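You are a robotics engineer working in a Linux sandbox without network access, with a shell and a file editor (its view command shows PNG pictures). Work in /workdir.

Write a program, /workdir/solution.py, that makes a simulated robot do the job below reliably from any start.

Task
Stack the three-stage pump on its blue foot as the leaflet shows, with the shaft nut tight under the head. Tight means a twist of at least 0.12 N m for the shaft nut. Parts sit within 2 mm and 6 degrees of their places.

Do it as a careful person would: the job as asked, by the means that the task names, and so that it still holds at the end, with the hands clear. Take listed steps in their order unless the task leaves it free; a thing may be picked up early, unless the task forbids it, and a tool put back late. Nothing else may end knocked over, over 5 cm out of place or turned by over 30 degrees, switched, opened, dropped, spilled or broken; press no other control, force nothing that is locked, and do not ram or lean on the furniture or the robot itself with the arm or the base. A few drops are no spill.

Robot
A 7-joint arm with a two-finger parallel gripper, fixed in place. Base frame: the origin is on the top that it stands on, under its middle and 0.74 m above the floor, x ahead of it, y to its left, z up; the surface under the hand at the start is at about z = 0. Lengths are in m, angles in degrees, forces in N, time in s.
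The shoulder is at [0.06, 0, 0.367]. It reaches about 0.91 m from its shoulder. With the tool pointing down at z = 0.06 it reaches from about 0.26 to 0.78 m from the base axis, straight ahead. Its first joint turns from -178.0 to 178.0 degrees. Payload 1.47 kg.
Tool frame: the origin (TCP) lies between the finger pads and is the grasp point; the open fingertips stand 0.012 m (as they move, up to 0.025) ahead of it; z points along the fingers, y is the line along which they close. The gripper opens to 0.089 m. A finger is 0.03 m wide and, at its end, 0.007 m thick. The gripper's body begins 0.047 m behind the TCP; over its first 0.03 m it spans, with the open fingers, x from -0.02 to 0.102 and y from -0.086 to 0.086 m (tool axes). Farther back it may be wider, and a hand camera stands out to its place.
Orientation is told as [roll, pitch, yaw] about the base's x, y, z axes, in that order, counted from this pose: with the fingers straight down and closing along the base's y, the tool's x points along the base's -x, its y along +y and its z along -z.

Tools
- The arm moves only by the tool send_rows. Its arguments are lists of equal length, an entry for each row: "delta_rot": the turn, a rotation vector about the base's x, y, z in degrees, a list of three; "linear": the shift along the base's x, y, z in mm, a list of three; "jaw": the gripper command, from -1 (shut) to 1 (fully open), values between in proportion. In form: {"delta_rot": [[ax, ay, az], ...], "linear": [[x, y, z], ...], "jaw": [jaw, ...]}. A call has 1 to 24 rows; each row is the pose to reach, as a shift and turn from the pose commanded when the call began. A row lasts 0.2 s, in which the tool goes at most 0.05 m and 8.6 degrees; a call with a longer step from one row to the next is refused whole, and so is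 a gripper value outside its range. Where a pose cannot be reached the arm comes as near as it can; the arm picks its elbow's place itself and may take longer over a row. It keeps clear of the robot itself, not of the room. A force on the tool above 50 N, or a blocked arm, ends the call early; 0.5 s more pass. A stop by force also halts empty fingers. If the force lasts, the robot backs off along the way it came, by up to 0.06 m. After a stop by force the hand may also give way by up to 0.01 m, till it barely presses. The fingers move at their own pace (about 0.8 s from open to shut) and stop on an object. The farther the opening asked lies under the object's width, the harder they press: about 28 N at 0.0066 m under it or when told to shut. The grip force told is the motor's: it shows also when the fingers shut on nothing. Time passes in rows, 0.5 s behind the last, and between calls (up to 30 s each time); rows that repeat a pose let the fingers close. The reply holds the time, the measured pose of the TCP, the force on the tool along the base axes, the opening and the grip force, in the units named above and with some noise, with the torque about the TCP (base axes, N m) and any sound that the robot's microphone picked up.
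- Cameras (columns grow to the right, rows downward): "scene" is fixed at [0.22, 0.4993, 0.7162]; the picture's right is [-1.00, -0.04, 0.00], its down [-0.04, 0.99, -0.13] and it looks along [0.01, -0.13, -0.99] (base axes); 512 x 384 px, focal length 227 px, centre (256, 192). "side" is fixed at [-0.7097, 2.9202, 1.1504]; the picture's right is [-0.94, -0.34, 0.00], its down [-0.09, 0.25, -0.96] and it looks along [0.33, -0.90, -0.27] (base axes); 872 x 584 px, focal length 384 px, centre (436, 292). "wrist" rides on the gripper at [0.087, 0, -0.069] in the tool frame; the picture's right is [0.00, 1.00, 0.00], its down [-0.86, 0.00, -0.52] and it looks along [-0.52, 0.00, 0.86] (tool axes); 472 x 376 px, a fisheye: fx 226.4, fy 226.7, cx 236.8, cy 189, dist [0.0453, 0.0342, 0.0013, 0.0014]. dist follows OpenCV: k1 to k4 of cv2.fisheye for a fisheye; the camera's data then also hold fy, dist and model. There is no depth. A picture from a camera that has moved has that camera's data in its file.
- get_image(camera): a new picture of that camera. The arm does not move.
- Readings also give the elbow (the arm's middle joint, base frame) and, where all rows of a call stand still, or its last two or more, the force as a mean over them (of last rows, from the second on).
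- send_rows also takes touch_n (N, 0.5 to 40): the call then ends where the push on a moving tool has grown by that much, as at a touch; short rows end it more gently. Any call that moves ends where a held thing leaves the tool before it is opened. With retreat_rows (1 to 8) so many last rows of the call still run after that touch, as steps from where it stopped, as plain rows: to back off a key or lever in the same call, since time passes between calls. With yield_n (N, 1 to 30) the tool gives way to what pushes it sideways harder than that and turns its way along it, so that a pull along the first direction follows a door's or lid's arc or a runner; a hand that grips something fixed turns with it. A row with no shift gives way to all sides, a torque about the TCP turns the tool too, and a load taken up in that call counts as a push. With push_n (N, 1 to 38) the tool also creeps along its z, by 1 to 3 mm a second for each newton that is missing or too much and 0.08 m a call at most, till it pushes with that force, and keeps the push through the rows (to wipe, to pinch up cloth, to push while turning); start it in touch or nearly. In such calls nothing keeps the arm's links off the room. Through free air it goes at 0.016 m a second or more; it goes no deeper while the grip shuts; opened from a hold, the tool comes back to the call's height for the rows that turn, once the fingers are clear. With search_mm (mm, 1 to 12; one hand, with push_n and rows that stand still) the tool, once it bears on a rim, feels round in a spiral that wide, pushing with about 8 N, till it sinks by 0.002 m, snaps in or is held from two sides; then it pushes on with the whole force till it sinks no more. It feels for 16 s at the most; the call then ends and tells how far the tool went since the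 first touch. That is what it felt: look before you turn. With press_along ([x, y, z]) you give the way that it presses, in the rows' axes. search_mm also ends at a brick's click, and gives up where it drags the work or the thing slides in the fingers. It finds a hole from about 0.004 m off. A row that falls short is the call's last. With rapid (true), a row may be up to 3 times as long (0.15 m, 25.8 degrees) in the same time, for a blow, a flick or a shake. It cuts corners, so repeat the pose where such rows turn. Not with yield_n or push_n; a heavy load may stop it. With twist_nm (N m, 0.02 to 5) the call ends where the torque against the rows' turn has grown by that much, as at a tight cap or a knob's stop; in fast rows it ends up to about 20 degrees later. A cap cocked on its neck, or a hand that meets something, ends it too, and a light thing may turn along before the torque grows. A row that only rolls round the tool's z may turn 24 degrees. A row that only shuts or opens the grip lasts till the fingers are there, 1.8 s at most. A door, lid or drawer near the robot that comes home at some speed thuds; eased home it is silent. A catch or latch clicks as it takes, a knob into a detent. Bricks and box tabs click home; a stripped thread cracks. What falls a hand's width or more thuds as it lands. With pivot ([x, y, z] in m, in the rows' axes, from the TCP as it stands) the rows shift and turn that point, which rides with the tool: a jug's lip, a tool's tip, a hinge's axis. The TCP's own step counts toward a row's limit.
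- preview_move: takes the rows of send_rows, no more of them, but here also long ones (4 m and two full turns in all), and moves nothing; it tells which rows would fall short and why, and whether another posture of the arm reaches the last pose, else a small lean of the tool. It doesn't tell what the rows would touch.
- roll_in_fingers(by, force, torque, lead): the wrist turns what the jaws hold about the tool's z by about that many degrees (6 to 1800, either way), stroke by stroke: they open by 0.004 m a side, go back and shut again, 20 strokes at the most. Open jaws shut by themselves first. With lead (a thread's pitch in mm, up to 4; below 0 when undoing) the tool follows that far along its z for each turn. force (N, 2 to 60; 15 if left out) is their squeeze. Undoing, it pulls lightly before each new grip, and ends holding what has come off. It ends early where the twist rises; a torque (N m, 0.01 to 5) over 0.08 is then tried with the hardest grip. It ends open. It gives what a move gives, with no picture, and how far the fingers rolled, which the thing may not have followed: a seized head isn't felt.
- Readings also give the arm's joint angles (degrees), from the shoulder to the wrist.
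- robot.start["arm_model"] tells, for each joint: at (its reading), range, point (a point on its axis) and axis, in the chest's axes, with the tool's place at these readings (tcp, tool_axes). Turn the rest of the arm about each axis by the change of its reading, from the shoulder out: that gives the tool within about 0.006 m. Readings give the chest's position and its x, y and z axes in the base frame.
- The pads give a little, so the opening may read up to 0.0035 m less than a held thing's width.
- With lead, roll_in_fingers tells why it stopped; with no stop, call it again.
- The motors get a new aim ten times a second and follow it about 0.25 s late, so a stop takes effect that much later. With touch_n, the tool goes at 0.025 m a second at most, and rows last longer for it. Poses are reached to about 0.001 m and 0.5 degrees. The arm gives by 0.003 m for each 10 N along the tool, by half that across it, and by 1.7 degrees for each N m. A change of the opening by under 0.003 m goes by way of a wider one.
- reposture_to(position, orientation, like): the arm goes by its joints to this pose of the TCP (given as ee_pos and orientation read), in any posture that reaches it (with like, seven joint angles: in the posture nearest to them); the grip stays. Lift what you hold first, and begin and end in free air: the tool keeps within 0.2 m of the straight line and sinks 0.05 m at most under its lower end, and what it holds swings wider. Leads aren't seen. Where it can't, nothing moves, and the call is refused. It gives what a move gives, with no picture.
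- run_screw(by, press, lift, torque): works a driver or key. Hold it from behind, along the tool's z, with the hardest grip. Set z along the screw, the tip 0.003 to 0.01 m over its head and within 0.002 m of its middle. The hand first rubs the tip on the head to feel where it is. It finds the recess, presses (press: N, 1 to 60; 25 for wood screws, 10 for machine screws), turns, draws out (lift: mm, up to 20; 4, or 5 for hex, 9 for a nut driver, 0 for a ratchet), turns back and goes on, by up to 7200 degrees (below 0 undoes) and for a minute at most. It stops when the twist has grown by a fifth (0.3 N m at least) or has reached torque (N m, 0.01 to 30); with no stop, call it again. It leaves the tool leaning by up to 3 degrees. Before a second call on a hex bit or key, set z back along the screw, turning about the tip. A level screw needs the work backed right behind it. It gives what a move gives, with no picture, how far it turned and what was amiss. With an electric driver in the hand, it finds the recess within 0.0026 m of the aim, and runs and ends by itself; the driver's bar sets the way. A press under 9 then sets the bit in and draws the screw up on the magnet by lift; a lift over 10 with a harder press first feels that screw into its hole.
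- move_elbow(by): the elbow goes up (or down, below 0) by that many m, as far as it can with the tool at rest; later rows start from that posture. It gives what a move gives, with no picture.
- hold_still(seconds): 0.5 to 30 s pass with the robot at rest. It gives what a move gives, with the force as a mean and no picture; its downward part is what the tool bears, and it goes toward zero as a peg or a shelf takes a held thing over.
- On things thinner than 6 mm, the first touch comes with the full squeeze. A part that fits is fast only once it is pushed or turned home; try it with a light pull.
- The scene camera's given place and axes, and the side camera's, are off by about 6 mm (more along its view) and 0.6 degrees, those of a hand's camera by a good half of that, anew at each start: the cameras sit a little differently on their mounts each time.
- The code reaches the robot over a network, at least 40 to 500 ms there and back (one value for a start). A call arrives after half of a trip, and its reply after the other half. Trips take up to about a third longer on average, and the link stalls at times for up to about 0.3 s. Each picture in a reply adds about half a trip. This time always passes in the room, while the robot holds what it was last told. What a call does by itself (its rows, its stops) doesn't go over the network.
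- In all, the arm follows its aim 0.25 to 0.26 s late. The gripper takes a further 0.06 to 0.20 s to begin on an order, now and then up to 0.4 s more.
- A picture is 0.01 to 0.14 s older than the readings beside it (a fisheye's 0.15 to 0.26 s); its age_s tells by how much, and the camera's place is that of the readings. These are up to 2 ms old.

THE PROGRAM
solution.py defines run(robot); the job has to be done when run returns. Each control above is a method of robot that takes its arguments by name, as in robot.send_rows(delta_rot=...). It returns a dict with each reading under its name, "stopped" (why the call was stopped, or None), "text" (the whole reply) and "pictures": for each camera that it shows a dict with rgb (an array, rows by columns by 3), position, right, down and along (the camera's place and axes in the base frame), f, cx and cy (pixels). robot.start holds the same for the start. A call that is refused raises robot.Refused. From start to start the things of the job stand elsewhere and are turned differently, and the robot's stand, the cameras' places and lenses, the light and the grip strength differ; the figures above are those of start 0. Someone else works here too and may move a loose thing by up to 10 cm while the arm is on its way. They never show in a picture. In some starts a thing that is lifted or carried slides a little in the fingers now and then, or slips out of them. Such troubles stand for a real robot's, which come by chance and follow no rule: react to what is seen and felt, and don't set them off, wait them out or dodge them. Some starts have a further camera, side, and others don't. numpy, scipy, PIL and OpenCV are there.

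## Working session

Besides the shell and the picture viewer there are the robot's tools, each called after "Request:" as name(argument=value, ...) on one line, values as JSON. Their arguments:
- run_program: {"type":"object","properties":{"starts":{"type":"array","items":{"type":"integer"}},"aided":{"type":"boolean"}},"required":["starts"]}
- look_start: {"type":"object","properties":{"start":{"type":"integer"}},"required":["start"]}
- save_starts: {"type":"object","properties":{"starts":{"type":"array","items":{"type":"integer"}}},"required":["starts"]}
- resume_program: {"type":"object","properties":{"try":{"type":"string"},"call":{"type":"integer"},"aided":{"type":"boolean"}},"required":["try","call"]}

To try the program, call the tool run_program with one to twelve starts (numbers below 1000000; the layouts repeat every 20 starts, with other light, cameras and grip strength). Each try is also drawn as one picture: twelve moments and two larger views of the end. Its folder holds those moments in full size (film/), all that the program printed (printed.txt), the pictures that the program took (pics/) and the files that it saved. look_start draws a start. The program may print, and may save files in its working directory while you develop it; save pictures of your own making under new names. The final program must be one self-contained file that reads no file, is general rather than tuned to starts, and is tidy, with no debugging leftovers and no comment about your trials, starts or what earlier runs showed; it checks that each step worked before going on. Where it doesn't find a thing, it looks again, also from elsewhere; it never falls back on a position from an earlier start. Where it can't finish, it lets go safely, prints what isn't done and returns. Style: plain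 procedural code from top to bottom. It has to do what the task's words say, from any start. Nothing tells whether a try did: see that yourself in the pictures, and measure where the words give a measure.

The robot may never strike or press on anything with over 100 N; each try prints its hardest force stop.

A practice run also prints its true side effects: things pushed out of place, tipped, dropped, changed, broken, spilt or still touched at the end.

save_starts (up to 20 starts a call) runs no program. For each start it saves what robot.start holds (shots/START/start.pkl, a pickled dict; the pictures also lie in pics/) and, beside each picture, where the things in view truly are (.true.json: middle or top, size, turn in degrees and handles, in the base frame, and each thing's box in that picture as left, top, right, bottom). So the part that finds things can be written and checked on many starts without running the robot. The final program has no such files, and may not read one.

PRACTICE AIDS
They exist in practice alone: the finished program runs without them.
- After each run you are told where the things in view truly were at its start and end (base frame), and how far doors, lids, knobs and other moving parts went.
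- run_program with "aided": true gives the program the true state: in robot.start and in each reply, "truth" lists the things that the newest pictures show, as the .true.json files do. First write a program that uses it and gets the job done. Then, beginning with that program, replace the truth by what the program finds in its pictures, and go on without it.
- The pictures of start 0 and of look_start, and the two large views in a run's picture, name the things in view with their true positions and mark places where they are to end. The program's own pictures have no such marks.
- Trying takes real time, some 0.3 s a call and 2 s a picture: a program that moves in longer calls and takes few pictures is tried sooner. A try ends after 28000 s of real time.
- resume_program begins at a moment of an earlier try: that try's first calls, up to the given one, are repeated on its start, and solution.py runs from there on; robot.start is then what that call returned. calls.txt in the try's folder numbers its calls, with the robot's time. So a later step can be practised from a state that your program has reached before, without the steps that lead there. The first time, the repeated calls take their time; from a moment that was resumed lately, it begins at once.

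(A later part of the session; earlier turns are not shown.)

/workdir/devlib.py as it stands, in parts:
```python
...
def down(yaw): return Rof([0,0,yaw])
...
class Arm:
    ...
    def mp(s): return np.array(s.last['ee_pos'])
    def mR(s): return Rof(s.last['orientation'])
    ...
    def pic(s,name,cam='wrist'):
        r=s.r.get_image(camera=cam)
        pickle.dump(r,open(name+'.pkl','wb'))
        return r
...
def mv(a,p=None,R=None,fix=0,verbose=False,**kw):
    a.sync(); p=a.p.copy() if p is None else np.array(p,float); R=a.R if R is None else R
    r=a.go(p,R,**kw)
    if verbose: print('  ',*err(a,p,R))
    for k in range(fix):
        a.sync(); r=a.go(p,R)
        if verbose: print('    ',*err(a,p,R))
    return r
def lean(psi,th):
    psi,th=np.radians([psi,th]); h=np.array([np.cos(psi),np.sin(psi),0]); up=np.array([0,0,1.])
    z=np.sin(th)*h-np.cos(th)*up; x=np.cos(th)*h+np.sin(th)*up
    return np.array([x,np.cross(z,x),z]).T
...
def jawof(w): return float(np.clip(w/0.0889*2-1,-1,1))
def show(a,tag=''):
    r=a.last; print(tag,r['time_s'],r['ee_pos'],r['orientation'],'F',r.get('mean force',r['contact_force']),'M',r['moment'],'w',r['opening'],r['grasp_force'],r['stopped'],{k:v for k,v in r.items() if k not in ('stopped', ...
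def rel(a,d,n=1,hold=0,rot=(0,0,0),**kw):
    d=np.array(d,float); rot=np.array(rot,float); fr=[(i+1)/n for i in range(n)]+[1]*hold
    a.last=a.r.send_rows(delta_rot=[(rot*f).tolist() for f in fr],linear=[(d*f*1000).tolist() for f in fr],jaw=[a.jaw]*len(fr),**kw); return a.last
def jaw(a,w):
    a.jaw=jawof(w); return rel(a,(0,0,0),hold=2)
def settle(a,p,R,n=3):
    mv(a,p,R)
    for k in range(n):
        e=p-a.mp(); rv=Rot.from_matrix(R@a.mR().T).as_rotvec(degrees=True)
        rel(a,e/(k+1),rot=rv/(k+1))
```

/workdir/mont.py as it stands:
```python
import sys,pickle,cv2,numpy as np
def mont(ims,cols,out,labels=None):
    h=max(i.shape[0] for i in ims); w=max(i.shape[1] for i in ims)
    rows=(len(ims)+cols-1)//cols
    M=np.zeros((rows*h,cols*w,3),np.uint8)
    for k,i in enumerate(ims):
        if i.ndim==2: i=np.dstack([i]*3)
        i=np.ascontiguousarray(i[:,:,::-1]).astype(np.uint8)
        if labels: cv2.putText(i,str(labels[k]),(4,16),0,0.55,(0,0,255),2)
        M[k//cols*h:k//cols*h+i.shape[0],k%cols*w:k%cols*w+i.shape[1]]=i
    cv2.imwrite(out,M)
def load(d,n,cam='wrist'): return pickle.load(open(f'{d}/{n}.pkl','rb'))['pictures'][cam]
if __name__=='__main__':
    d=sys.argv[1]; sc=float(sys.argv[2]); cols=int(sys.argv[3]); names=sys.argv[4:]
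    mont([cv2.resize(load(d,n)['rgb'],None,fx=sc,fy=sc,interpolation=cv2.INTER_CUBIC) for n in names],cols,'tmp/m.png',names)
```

View /workdir/tmp/m.png

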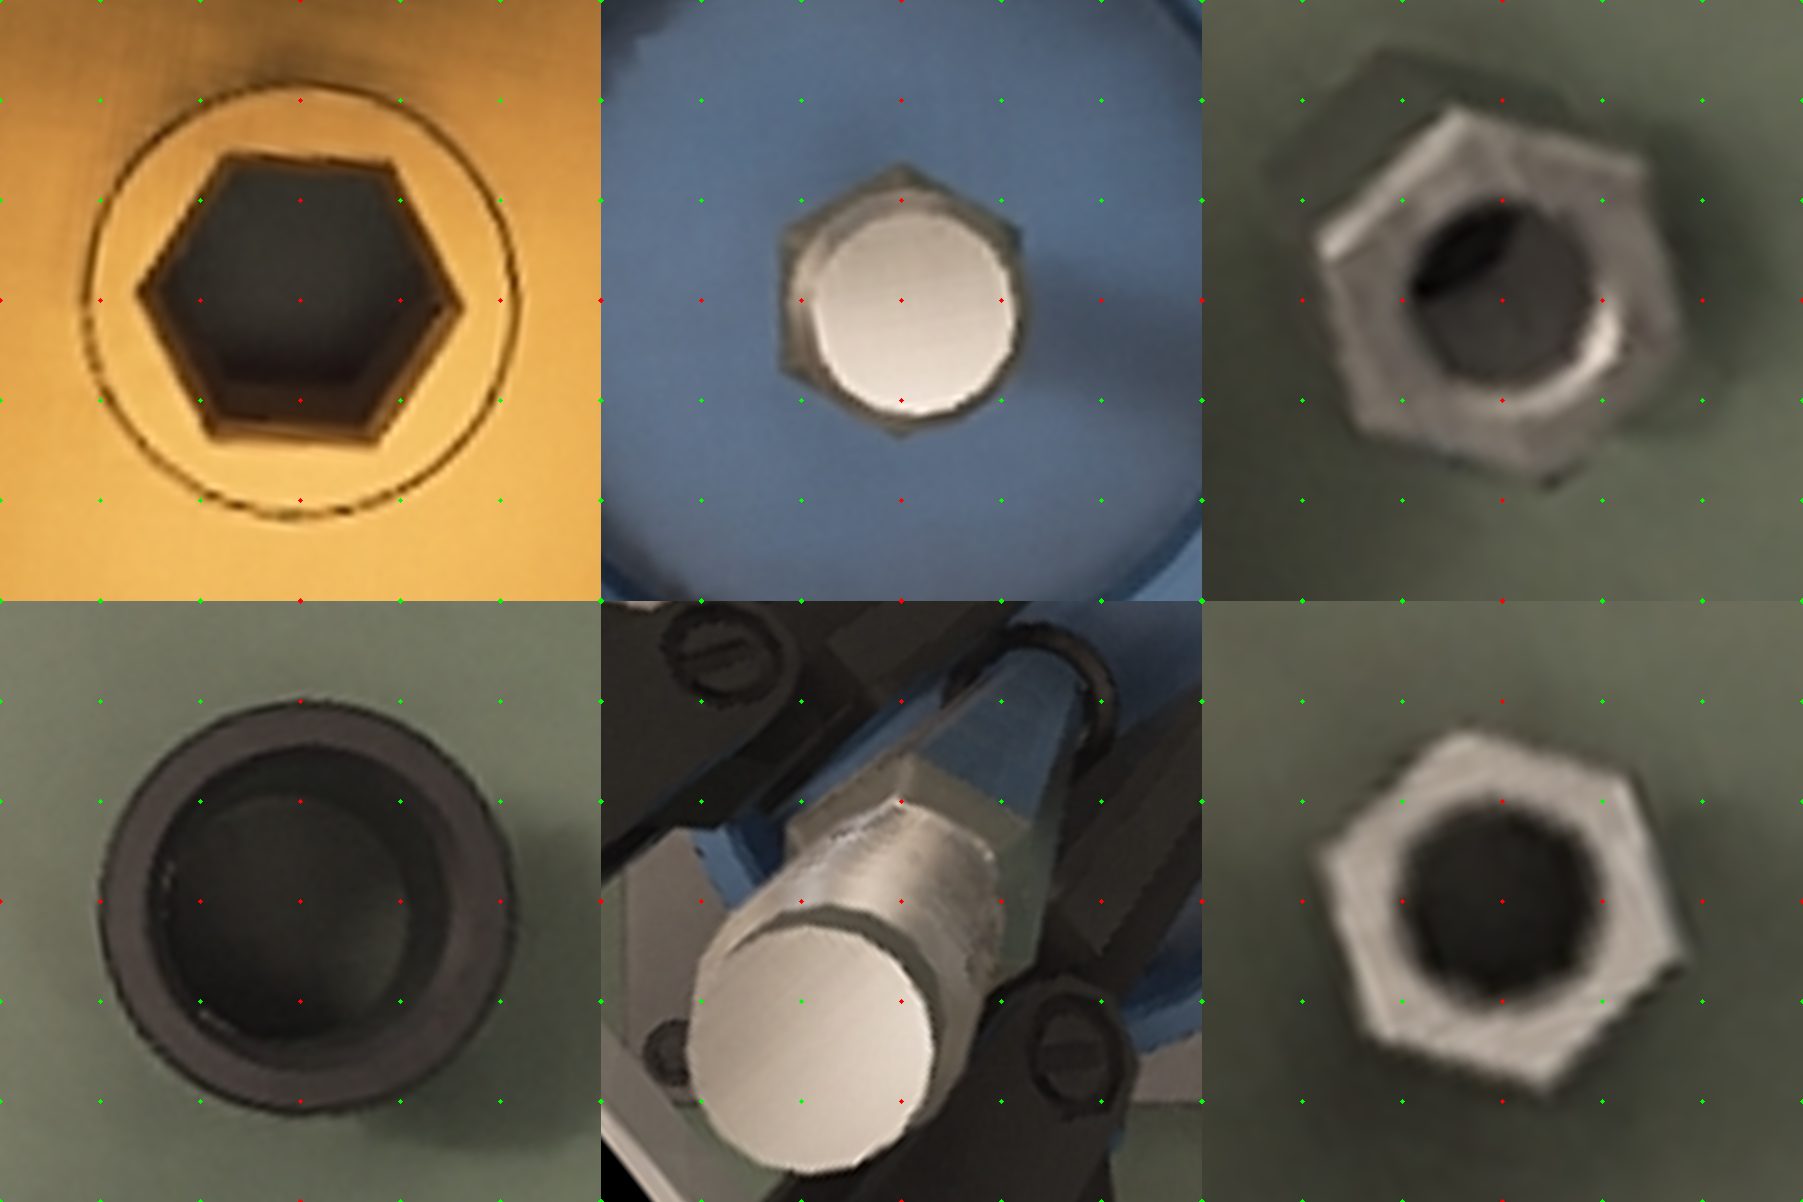

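```bash
cd /workdir; python3 - <<'EOF'
s=open('devlib.py').read()
s=s[:s.index('def show(a')]+'''def show(a,tag=''):
    r=a.last; print(tag,r['time_s'],r['ee_pos'],r['orientation'],'F',r.get('mean force',r['contact_force']),'M',r['moment'],'w',r['opening'],r['grasp_force'],(r['stopped'] or '')[:60],{k:v for k,v in r.items() if not k.startswith('stopped') and k not in ('text','time_s','ee_pos','orientation','contact_force','mean force','moment','opening','grasp_force','joint angles','elbow',"joints allow a turn about the tool's z of",'chest position','chest axes','truth','pictures')} or '')
'''+s[s.index('def rel(a'):]
open('devlib.py','w').write(s)
EOF
cat > solution.py <<'EOF'
import sys; sys.path.insert(0,'/workdir')
from devlib import *
F=np.array([0.43529,0.33013,0])
def run(robot):
    a=Arm(robot)
    mv(a,[0.35,0.25,0.3],down(-100)); mv(a,[0.45,0.1,0.25],lean(10,40))
    def pick(c,psi,w,off,zc,name,th=40):
        R=lean(psi,th); G=np.array([-0.015 if th else 0,0,0.025]); c=np.array([c[0],c[1],0])
        h=np.array([np.cos(np.radians(psi)),np.sin(np.radians(psi)),0])
        g=c-h*off[0]-R[:,1]*off[1]
        a.jaw=jawof(w)
        mv(a,g+[0,0,0.17]-R@G,R); settle(a,g+[0,0,0.045]-R@G,R,2); print(a.last['joint angles']); show(a,'above')
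        rel(a,(0,0,zc-0.045),n=4,touch_n=4); show(a,'down')
        jaw(a,0); show(a,'shut'); H=a.mR().T@(c-a.mp()); print('H',H)
        rel(a,(0,0,0.17),n=8,hold=3); show(a,'lift'); a.pic(name+'_held')
        return H
    def put(H,psi,z0,z1,w,name,th=40,f=10):
        R=lean(psi,th)
        mv(a,F+[0,0,0.15]-R@H,R);settle(a,F+[0,0,z0]-R@H,R); show(a,'over'); print(a.last['joint angles']); a.pic(name+'_over')
        for k in range(6):
            b=a.mp()+a.mR()@H-F
            d=z1-0.005-b[2]
            rel(a,(0,0,d),n=int(min(22,max(2,-d/0.003))),hold=2,touch_n=f); b=a.mp()+a.mR()@H-F; show(a,str(np.round(b*1000,1)))
            if b[2]<z1+0.001: break
        a.pic(name+'_in')
        jaw(a,w); show(a,'open'); rel(a,(0,0,0.16-z1),n=8,touch_n=5); show(a,'up'); a.pic(name+'_after')
    H=pick((0.54858,0.26472),10,0.04,(0.001,0),0.003,'s1'); put(H,41,0.137,0.023,0.034,'s1')
    H=pick((0.30146,0.40695),70,0.024,(0.0028,-0.0425),0.022,'c1'); put(H,41,0.14,0.027,0.024,'c1')
    H=pick((0.44568,0.16005),-3,0.04,(0.001,0),0.009,'i1'); put(H,30,0.137,0.039,0.034,'i1')
    H=pick((0.325,0.196),60,0.04,(0.001,0),0.003,'s2'); put(H,41,0.137,0.055,0.034,'s2')
    H=pick((0.142,0.381),60,0.024,(0.0028,0.0425),0.022,'c2'); put(H,41,0.14,0.059,0.024,'c2')
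    H=pick((0.754,0.401),30,0.04,(0.001,0),0.009,'i2'); put(H,30-98+120,0.137,0.071,0.034,'i2')
    H=pick((0.556,0.363),-30,0.04,(0.001,0),0.003,'s3'); put(H,41,0.137,0.087,0.034,'s3')
    H=pick((0.195,0.26),150,0.024,(0.0028,0.0425),0.022,'c3'); put(H,41,0.14,0.091,0.024,'c3')
EOF
```

```text
(no output)
```

Request:
run_program(starts=[9], aided=true)

```text
start 9: the program crashed; ended at 200 s after 110 calls; force stops 0; side effects: none; picture: runs/009_start9/film.png
truly, at the start (base frame, m): shaft spacer middle [0.549, 0.264, 0.008], turned -108.0 degrees; stage chamber middle [0.301, 0.407, 0.019], turned 6.0 degrees; stage impeller middle [0.446, 0.16, 0.008], turned -33.0 degrees; shaft spacer middle [0.556, 0.363, 0.008], turned 119.0 degrees; stage chamber middle [0.142, 0.381, 0.019], turned 97.0 degrees; stage impeller middle [0.648, 0.506, 0.008], turned -132.0 degrees; shaft spacer middle [0.325, 0.196, 0.008], turned -65.0 degrees; stage chamber middle [0.195, 0.26, 0.019], turned 0.0 degrees; stage impeller middle [0.754, 0.401, 0.008], turned 98.0 degrees; pump head middle [0.67, 0.269, 0.019], turned 52.0 degrees; shaft nut middle [0.379, 0.43, 0.008], turned -106.0 degrees; leaflet middle [0.341, 0.628, 0.133], turned 5.0 degrees
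truly, at the end (base frame, m): stage chamber middle [0.435, 0.33, 0.047], turned -22.0 degrees; shaft spacer middle [0.556, 0.363, 0.008], turned 119.0 degrees; stage chamber middle [0.435, 0.331, 0.079], turned 75.0 degrees; stage impeller middle [0.648, 0.506, 0.008], turned -132.0 degrees; stage chamber middle [0.195, 0.26, 0.019], turned 0.0 degrees; stage impeller middle [0.754, 0.401, 0.008], turned 98.0 degrees; pump head middle [0.67, 0.269, 0.019], turned 52.0 degrees; shaft nut middle [0.379, 0.43, 0.008], turned -106.0 degrees; leaflet middle [0.341, 0.628, 0.133], turned 5.0 degrees
opped in row 23: the force on the tool changed by as much  
[ 0.5  1.7 60.6] 180.5 [0.4011, 0.3584, 0.1123] [0.0, 40.0, -138.6] F [-0.5, -0.1, 1.4] M [0.07, 0.07, -0.01] w 0.0055 26.8 stopped in row 3: the force on the tool changed by as much a 
[ 1.   1.8 60.6] 182.0 [0.4017, 0.3586, 0.1123] [0.0, 40.0, -138.7] F [0.0, -0.9, 1.7] M [0.06, 0.04, -0.01] w 0.0055 26.7 stopped in row 3: the force on the tool changed by as much a 
[ 0.9  2.1 60.5] 183.5 [0.4015, 0.3586, 0.1123] [-0.2, 40.2, -138.8] F [-1.2, 0.5, 0.4] M [0.04, 0.06, 0.0] w 0.0055 26.9 stopped in row 3: the force on the tool changed by as much a 
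[ 1.5  2.7 60.1] 184.9 [0.4022, 0.359, 0.1121] [-0.5, 40.3, -139.0] F [0.2, -0.3, 0.1] M [0.04, 0.03, 0.02] w 0.0055 26.2 stopped in row 3: the force on the tool changed by as much a 
[ 1.3  3.2 60.1] 186.3 [0.402, 0.3595, 0.1121] [-0.5, 40.3, -139.0] F [-1.7, -0.7, 1.5] M [0.09, 0.06, 0.03] w 0.0055 26.1 stopped in row 3: the force on the tool changed by as much a 
open 188.6 [0.4022, 0.3595, 0.1121] [-0.5, 40.3, -139.0] F [-0.13, 0.19, 0.03] M [-0.01, -0.04, 0.02] w 0.0239 0.0  
up 193.4 [0.4031, 0.3592, 0.2137] [-0.6, 40.3, -139.0] F [-0.2, -0.9, -0.4] M [0.02, 0.01, 0.01] w 0.0239 0.0  
Traceback (most recent call last):
  File "solution.py", line 32, in run
    H=pick((0.754,0.401),30,0.04,(0.001,0),0.009,'i2'); put(H,30-98+120,0.137,0.071,0.034,'i2')
  File "solution.py", line 12, in pick
    mv(a,g+[0,0,0.17]-R@G,R); settle(a,g+[0,0,0.045]-R@G,R,2); print(a.last['joint angles']); show(a,'above')
                              ~~~~~~^^^^^^^^^^^^^^^^^^^^^^^^^
  File "/workdir/devlib.py", line 96, in settle
    rel(a,e/(k+1),rot=rv/(k+1))
    ~~~^^^^^^^^^^^^^^^^^^^^^^^^
  File "/workdir/devlib.py", line 89, in rel
    a.last=a.r.send_rows(delta_rot=[(rot*f).tolist() for f in fr],linear=[(d*f*1000).tolist() for f in fr],jaw=[a.jaw]*len(fr),**kw); return a.last
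           ~~~~~~~~~~~~~^^^^^^^^^^^^^^^^^^^^^^^^^^^^^^^^^^^^^^^^^^^^^^^^^^^^^^^^^^^^^^^^^^^^^^^^^^^^^^^^^^^^^^^^^^^^^^^^^^^^^^^^^^^^
Refused: row 1 steps farther than a row can; nothing moved
```

```bash
cd /workdir; D=$(ls -d runs/*|tail -1); cut -c1-220 $D/printed.txt; python3 mont.py $D 1 4 {c1,i1,c2,i2}_{held,over,in,after}
```

```text
[-116.7, -46.2, 151.1, 133.7, 6.2, -29.2, 32.1]
above 12.0 [0.5425, 0.2642, 0.0734] [-0.2, 39.9, -170.0] F [0.2, 0.6, 0.2] M [-0.03, -0.01, -0.01] w 0.0399 0.1  
down 14.4 [0.544, 0.263, 0.0329] [-0.2, 39.9, -170.0] F [0.2, -0.8, -0.4] M [0.02, 0.01, -0.03] w 0.0399 0.1  
shut 16.2 [0.5438, 0.2629, 0.0329] [0.5, 39.9, -169.6] F [0.02, -0.02, 0.04] M [0.0, 0.03, 0.0] w 0.0208 28.1  
H [-0.01724484 -0.00117559  0.02845706]
lift 19.3 [0.544, 0.2634, 0.2024] [0.4, 40.1, -169.6] F [-0.16, -0.47, -0.04] M [0.02, 0.05, 0.0] w 0.0208 27.9  
over 25.6 [0.4321, 0.3253, 0.1706] [0.6, 40.1, -138.4] F [0.7, 0.1, -0.5] M [-0.01, -0.01, -0.03] w 0.0208 28.0  
[-111.4, -19.8, 147.5, 151.1, -19.9, -30.2, 21.3]
[-0.1  0.5 22.9] 32.1 [0.432, 0.3263, 0.0558] [0.1, 40.3, -138.8] F [-3.13, -1.42, 7.6] M [0.02, 0.03, -0.01] w 0.0208 27.4 stopped in row 24: the force on the tool changed by as much  
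open 34.2 [0.432, 0.3263, 0.0558] [0.1, 40.3, -138.8] F [0.04, -0.12, -0.04] M [0.02, 0.0, 0.02] w 0.0335 0.0  
up 40.5 [0.4329, 0.3274, 0.1913] [0.1, 40.2, -138.7] F [-1.3, 0.3, 0.1] M [-0.01, 0.01, 0.0] w 0.0335 0.0  
[-111.9, -44.1, 152.2, 143.1, -37.2, -52.9, 20.2]
above 46.2 [0.3394, 0.3853, 0.0739] [-0.1, 40.1, -110.0] F [0.5, -0.1, 0.2] M [0.0, -0.02, -0.01] w 0.0237 0.0  
down 48.0 [0.3387, 0.3848, 0.0501] [-0.1, 40.1, -110.0] F [-0.5, 0.0, -0.1] M [-0.03, 0.03, -0.01] w 0.0237 0.0  
shut 49.8 [0.3391, 0.3845, 0.0506] [0.2, 40.1, -109.9] F [0.24, 0.16, -0.01] M [0.01, -0.1, -0.01] w 0.005 27.2  
H [-0.02624566 -0.04318747  0.04389921]
lift 52.8 [0.3398, 0.3852, 0.2218] [0.1, 40.0, -109.9] F [-0.26, -0.53, -1.65] M [-0.05, -0.13, 0.0] w 0.005 26.8  
over 59.4 [0.4578, 0.291, 0.1902] [-0.1, 40.0, -139.0] F [0.4, 0.3, -2.3] M [-0.05, -0.07, -0.02] w 0.005 27.6  
[-111.8, -18.0, 136.1, 149.1, -41.5, -29.9, 33.9]
[ 1.2  0.2 28.6] 65.7 [0.4584, 0.292, 0.0789] [-0.2, 40.5, -139.2] F [-2.18, -0.2, 8.8] M [-0.05, -0.02, -0.04] w 0.005 27.0 stopped in row 24: the force on the tool changed by as much  
[ 1.5  0.3 28.6] 67.1 [0.4588, 0.2921, 0.0789] [-0.2, 40.5, -139.1] F [-0.5, 0.2, -0.2] M [-0.05, -0.05, -0.03] w 0.005 26.6 stopped in row 3: the force on the tool changed by as much a 
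[ 1.7  0.3 28.6] 68.5 [0.4589, 0.2919, 0.0788] [-0.3, 40.8, -139.1] F [-0.3, 0.3, 0.8] M [-0.05, 0.01, 0.0] w 0.005 26.9 stopped in row 3: the force on the tool changed by as much a 
[ 1.7  0.2 28.6] 70.0 [0.4588, 0.2918, 0.0788] [-0.3, 40.8, -139.2] F [-0.4, 0.9, 0.9] M [-0.02, -0.03, -0.03] w 0.005 27.1 stopped in row 3: the force on the tool changed by as much a 
[ 1.8  0.2 28.6] 71.5 [0.4589, 0.2918, 0.0788] [-0.3, 40.8, -139.2] F [0.0, 0.8, 0.3] M [-0.04, -0.04, -0.01] w 0.005 26.8 stopped in row 3: the force on the tool changed by as much a 
[ 1.8  0.3 28.6] 72.9 [0.4589, 0.2919, 0.0788] [-0.3, 40.8, -139.2] F [-0.2, 0.8, 0.6] M [-0.07, -0.07, -0.03] w 0.005 27.6 stopped in row 3: the force on the tool changed by as much a 
open 75.2 [0.4589, 0.2922, 0.0789] [-0.3, 40.8, -139.2] F [-0.18, 0.13, 0.13] M [0.01, 0.02, -0.01] w 0.0242 0.1  
up 81.3 [0.457, 0.2923, 0.211] [-0.3, 40.8, -139.1] F [0.2, 0.4, 0.4] M [-0.01, -0.03, -0.01] w 0.0242 0.2  
[-97.5, -46.0, 138.5, 157.9, 8.2, -38.3, 52.1]
above 87.5 [0.4407, 0.1622, 0.0743] [0.0, 39.9, 177.1] F [-0.4, 0.5, 0.3] M [0.01, 0.0, 0.02] w 0.0397 0.0  
down 89.8 [0.4401, 0.1636, 0.0388] [0.0, 39.8, 177.1] F [-0.1, 0.0, -0.4] M [-0.01, -0.01, -0.02] w 0.0397 0.1  
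shut 91.6 [0.4402, 0.1635, 0.039] [0.1, 39.8, 177.2] F [-0.14, -0.17, -0.02] M [-0.02, -0.01, 0.0] w 0.0217 28.2  
H [-0.02062963  0.00311958  0.03358005]
lift 94.6 [0.441, 0.161, 0.209] [0.0, 39.8, 177.1] F [-0.26, -0.15, -1.15] M [0.01, 0.02, 0.01] w 0.0217 28.2  
over 101.3 [0.4284, 0.3289, 0.1751] [-0.1, 40.3, -149.9] F [0.4, 0.2, -2.1] M [0.0, -0.01, -0.01] w 0.0217 28.0  
[-87.6, -23.0, 130.9, 151.7, -8.0, -26.1, 29.9]
[ 1.1 -2.6 38.9] 107.4 [0.4293, 0.3272, 0.0778] [0.2, 40.8, -150.0] F [1.1, 0.3, 1.1] M [0.0, -0.02, 0.02] w 0.0217 28.2 stopped in row 23: the force on the tool changed by as much  
open 109.7 [0.4293, 0.3272, 0.0777] [0.2, 40.8, -150.0] F [-0.1, -0.22, -0.04] M [0.0, -0.01, 0.03] w 0.0342 0.1  
up 115.4 [0.4297, 0.3268, 0.2] [0.2, 40.8, -150.1] F [0.3, 0.4, 0.1] M [-0.01, 0.04, 0.02] w 0.0342 0.0  
[-141.3, -45.8, 156.2, 165.9, -39.2, -73.1, -6.1]
above 122.1 [0.3225, 0.1921, 0.0743] [-0.1, 40.1, -120.2] F [0.2, -0.3, -0.9] M [-0.05, 0.0, 0.02] w 0.0398 0.0  
down 124.6 [0.3214, 0.1933, 0.0324] [-0.1, 40.1, -120.2] F [0.0, 1.1, 0.0] M [0.0, 0.0, -0.04] w 0.0398 0.0  
shut 126.9 [0.3214, 0.1933, 0.0325] [-0.1, 40.1, -120.2] F [0.05, 0.1, 0.02] M [0.02, 0.01, -0.05] w 0.0205 27.8  
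H [-0.01776387  0.00180128  0.02752636]
lift 130.2 [0.3207, 0.1925, 0.2027] [-0.1, 40.1, -120.2] F [-0.63, -0.03, -0.4] M [-0.01, -0.03, 0.01] w 0.0205 27.9  
over 136.8 [0.4307, 0.3297, 0.1699] [0.1, 40.1, -138.9] F [-0.3, 0.1, 0.6] M [0.02, 0.01, 0.02] w 0.0205 27.6  
[-113.2, -19.6, 150.7, 150.9, -17.3, -29.9, 19.6]
[ 0.4 -0.8 55. ] 142.7 [0.4313, 0.328, 0.0875] [0.2, 40.1, -139.0] F [0.0, -1.1, -0.1] M [-0.01, 0.03, -0.01] w 0.0205 28.3 stopped in row 23: the force on the tool changed by as much  
open 145.0 [0.4313, 0.328, 0.0875] [0.2, 40.1, -139.0] F [0.0, -0.08, -0.06] M [-0.03, -0.01, 0.0] w 0.0336 0.1  
up 150.0 [0.4302, 0.3272, 0.1925] [0.2, 40.1, -139.0] F [-0.5, -1.3, 0.2] M [-0.03, -0.02, 0.01] w 0.0336 0.0  
[-52.5, -39.8, 156.6, 159.7, 22.7, -45.5, 32.2]
above 158.7 [0.1008, 0.3953, 0.0748] [0.2, 40.0, -119.6] F [0.5, 0.2, 0.3] M [-0.01, 0.06, -0.01] w 0.0236 0.0  
down 160.5 [0.1012, 0.3949, 0.0519] [-0.2, 39.7, -120.0] F [-0.2, -0.5, -0.3] M [0.01, 0.03, -0.01] w 0.0236 0.1  
shut 162.5 [0.101, 0.3951, 0.052] [-0.4, 39.7, -120.1] F [-0.38, 0.05, 0.16] M [0.09, 0.05, -0.03] w 0.0055 26.3  
H [-0.0267812   0.04285808  0.04505288]
lift 165.9 [0.1003, 0.3971, 0.2206] [-0.2, 39.9, -120.3] F [0.13, -0.28, -1.55] M [0.02, 0.09, 0.0] w 0.0055 26.6  
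over 173.2 [0.4004, 0.3562, 0.1916] [0.2, 39.7, -138.6] F [0.4, -0.6, -2.4] M [0.05, 0.03, 0.02] w 0.0055 26.7  
[-92.3, -15.6, 136.8, 152.4, -12.9, -24.2, 21.8]
[ 0.9  1.4 60.7] 179.1 [0.4014, 0.3582, 0.1123] [0.2, 40.0, -138.5] F [-0.2, 1.3, 1.0] M [0.02, 0.04, 0.01] w 0.0055 26.5 stopped in row 23: the force on the tool changed by as much  
[ 0.5  1.7 60.6] 180.5 [0.4011, 0.3584, 0.1123] [0.0, 40.0, -138.6] F [-0.5, -0.1, 1.4] M [0.07, 0.07, -0.01] w 0.0055 26.8 stopped in row 3: the force on the tool changed by as much a 
[ 1.   1.8 60.6] 182.0 [0.4017, 0.3586, 0.1123] [0.0, 40.0, -138.7] F [0.0, -0.9, 1.7] M [0.06, 0.04, -0.01] w 0.0055 26.7 stopped in row 3: the force on the tool changed by as much a 
[ 0.9  2.1 60.5] 183.5 [0.4015, 0.3586, 0.1123] [-0.2, 40.2, -138.8] F [-1.2, 0.5, 0.4] M [0.04, 0.06, 0.0] w 0.0055 26.9 stopped in row 3: the force on the tool changed by as much a 
[ 1.5  2.7 60.1] 184.9 [0.4022, 0.359, 0.1121] [-0.5, 40.3, -139.0] F [0.2, -0.3, 0.1] M [0.04, 0.03, 0.02] w 0.0055 26.2 stopped in row 3: the force on the tool changed by as much a 
[ 1.3  3.2 60.1] 186.3 [0.402, 0.3595, 0.1121] [-0.5, 40.3, -139.0] F [-1.7, -0.7, 1.5] M [0.09, 0.06, 0.03] w 0.0055 26.1 stopped in row 3: the force on the tool changed by as much a 
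open 188.6 [0.4022, 0.3595, 0.1121] [-0.5, 40.3, -139.0] F [-0.13, 0.19, 0.03] M [-0.01, -0.04, 0.02] w 0.0239 0.0  
up 193.4 [0.4031, 0.3592, 0.2137] [-0.6, 40.3, -139.0] F [-0.2, -0.9, -0.4] M [0.02, 0.01, 0.01] w 0.0239 0.0  
Traceback (most recent call last):
  File "solution.py", line 32, in run
    H=pick((0.754,0.401),30,0.04,(0.001,0),0.009,'i2'); put(H,30-98+120,0.137,0.071,0.034,'i2')
  File "solution.py", line 12, in pick
    mv(a,g+[0,0,0.17]-R@G,R); settle(a,g+[0,0,0.045]-R@G,R,2); print(a.last['joint angles']); show(a,'above')
                              ~~~~~~^^^^^^^^^^^^^^^^^^^^^^^^^
  File "/workdir/devlib.py", line 96, in settle
    rel(a,e/(k+1),rot=rv/(k+1))
    ~~~^^^^^^^^^^^^^^^^^^^^^^^^
  File "/workdir/devlib.py", line 89, in rel
    a.last=a.r.send_rows(delta_rot=[(rot*f).tolist() for f in fr],linear=[(d*f*1000).tolist() for f in fr],jaw=[a.jaw]*len(fr),**kw); return a.last
           ~~~~~~~~~~~~~^^^^^^^^^^^^^^^^^^^^^^^^^^^^^^^^^^^^^^^^^^^^^^^^^^^^^^^^^^^^^^^^^^^^^^^^^^^^^^^^^^^^^^^^^^^^^^^^^^^^^^^^^^^^
Refused: row 1 steps farther than a row can; nothing moved
Traceback (most recent call last):
  File "/workdir/mont.py", line 15, in <module>
    mont([cv2.resize(load(d,n)['rgb'],None,fx=sc,fy=sc,interpolation=cv2.INTER_CUBIC) for n in names],cols,'tmp/m.png',names)
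                     ~~~~^^^^^
  File "/workdir/mont.py", line 12, in load
    def load(d,n,cam='wrist'): return pickle.load(open(f'{d}/{n}.pkl','rb'))['pictures'][cam]
                                                  ~~~~^^^^^^^^^^^^^^^^^^^^^
FileNotFoundError: [Errno 2] No such file or directory: 'runs/009_start9/i2_held.pkl'
```

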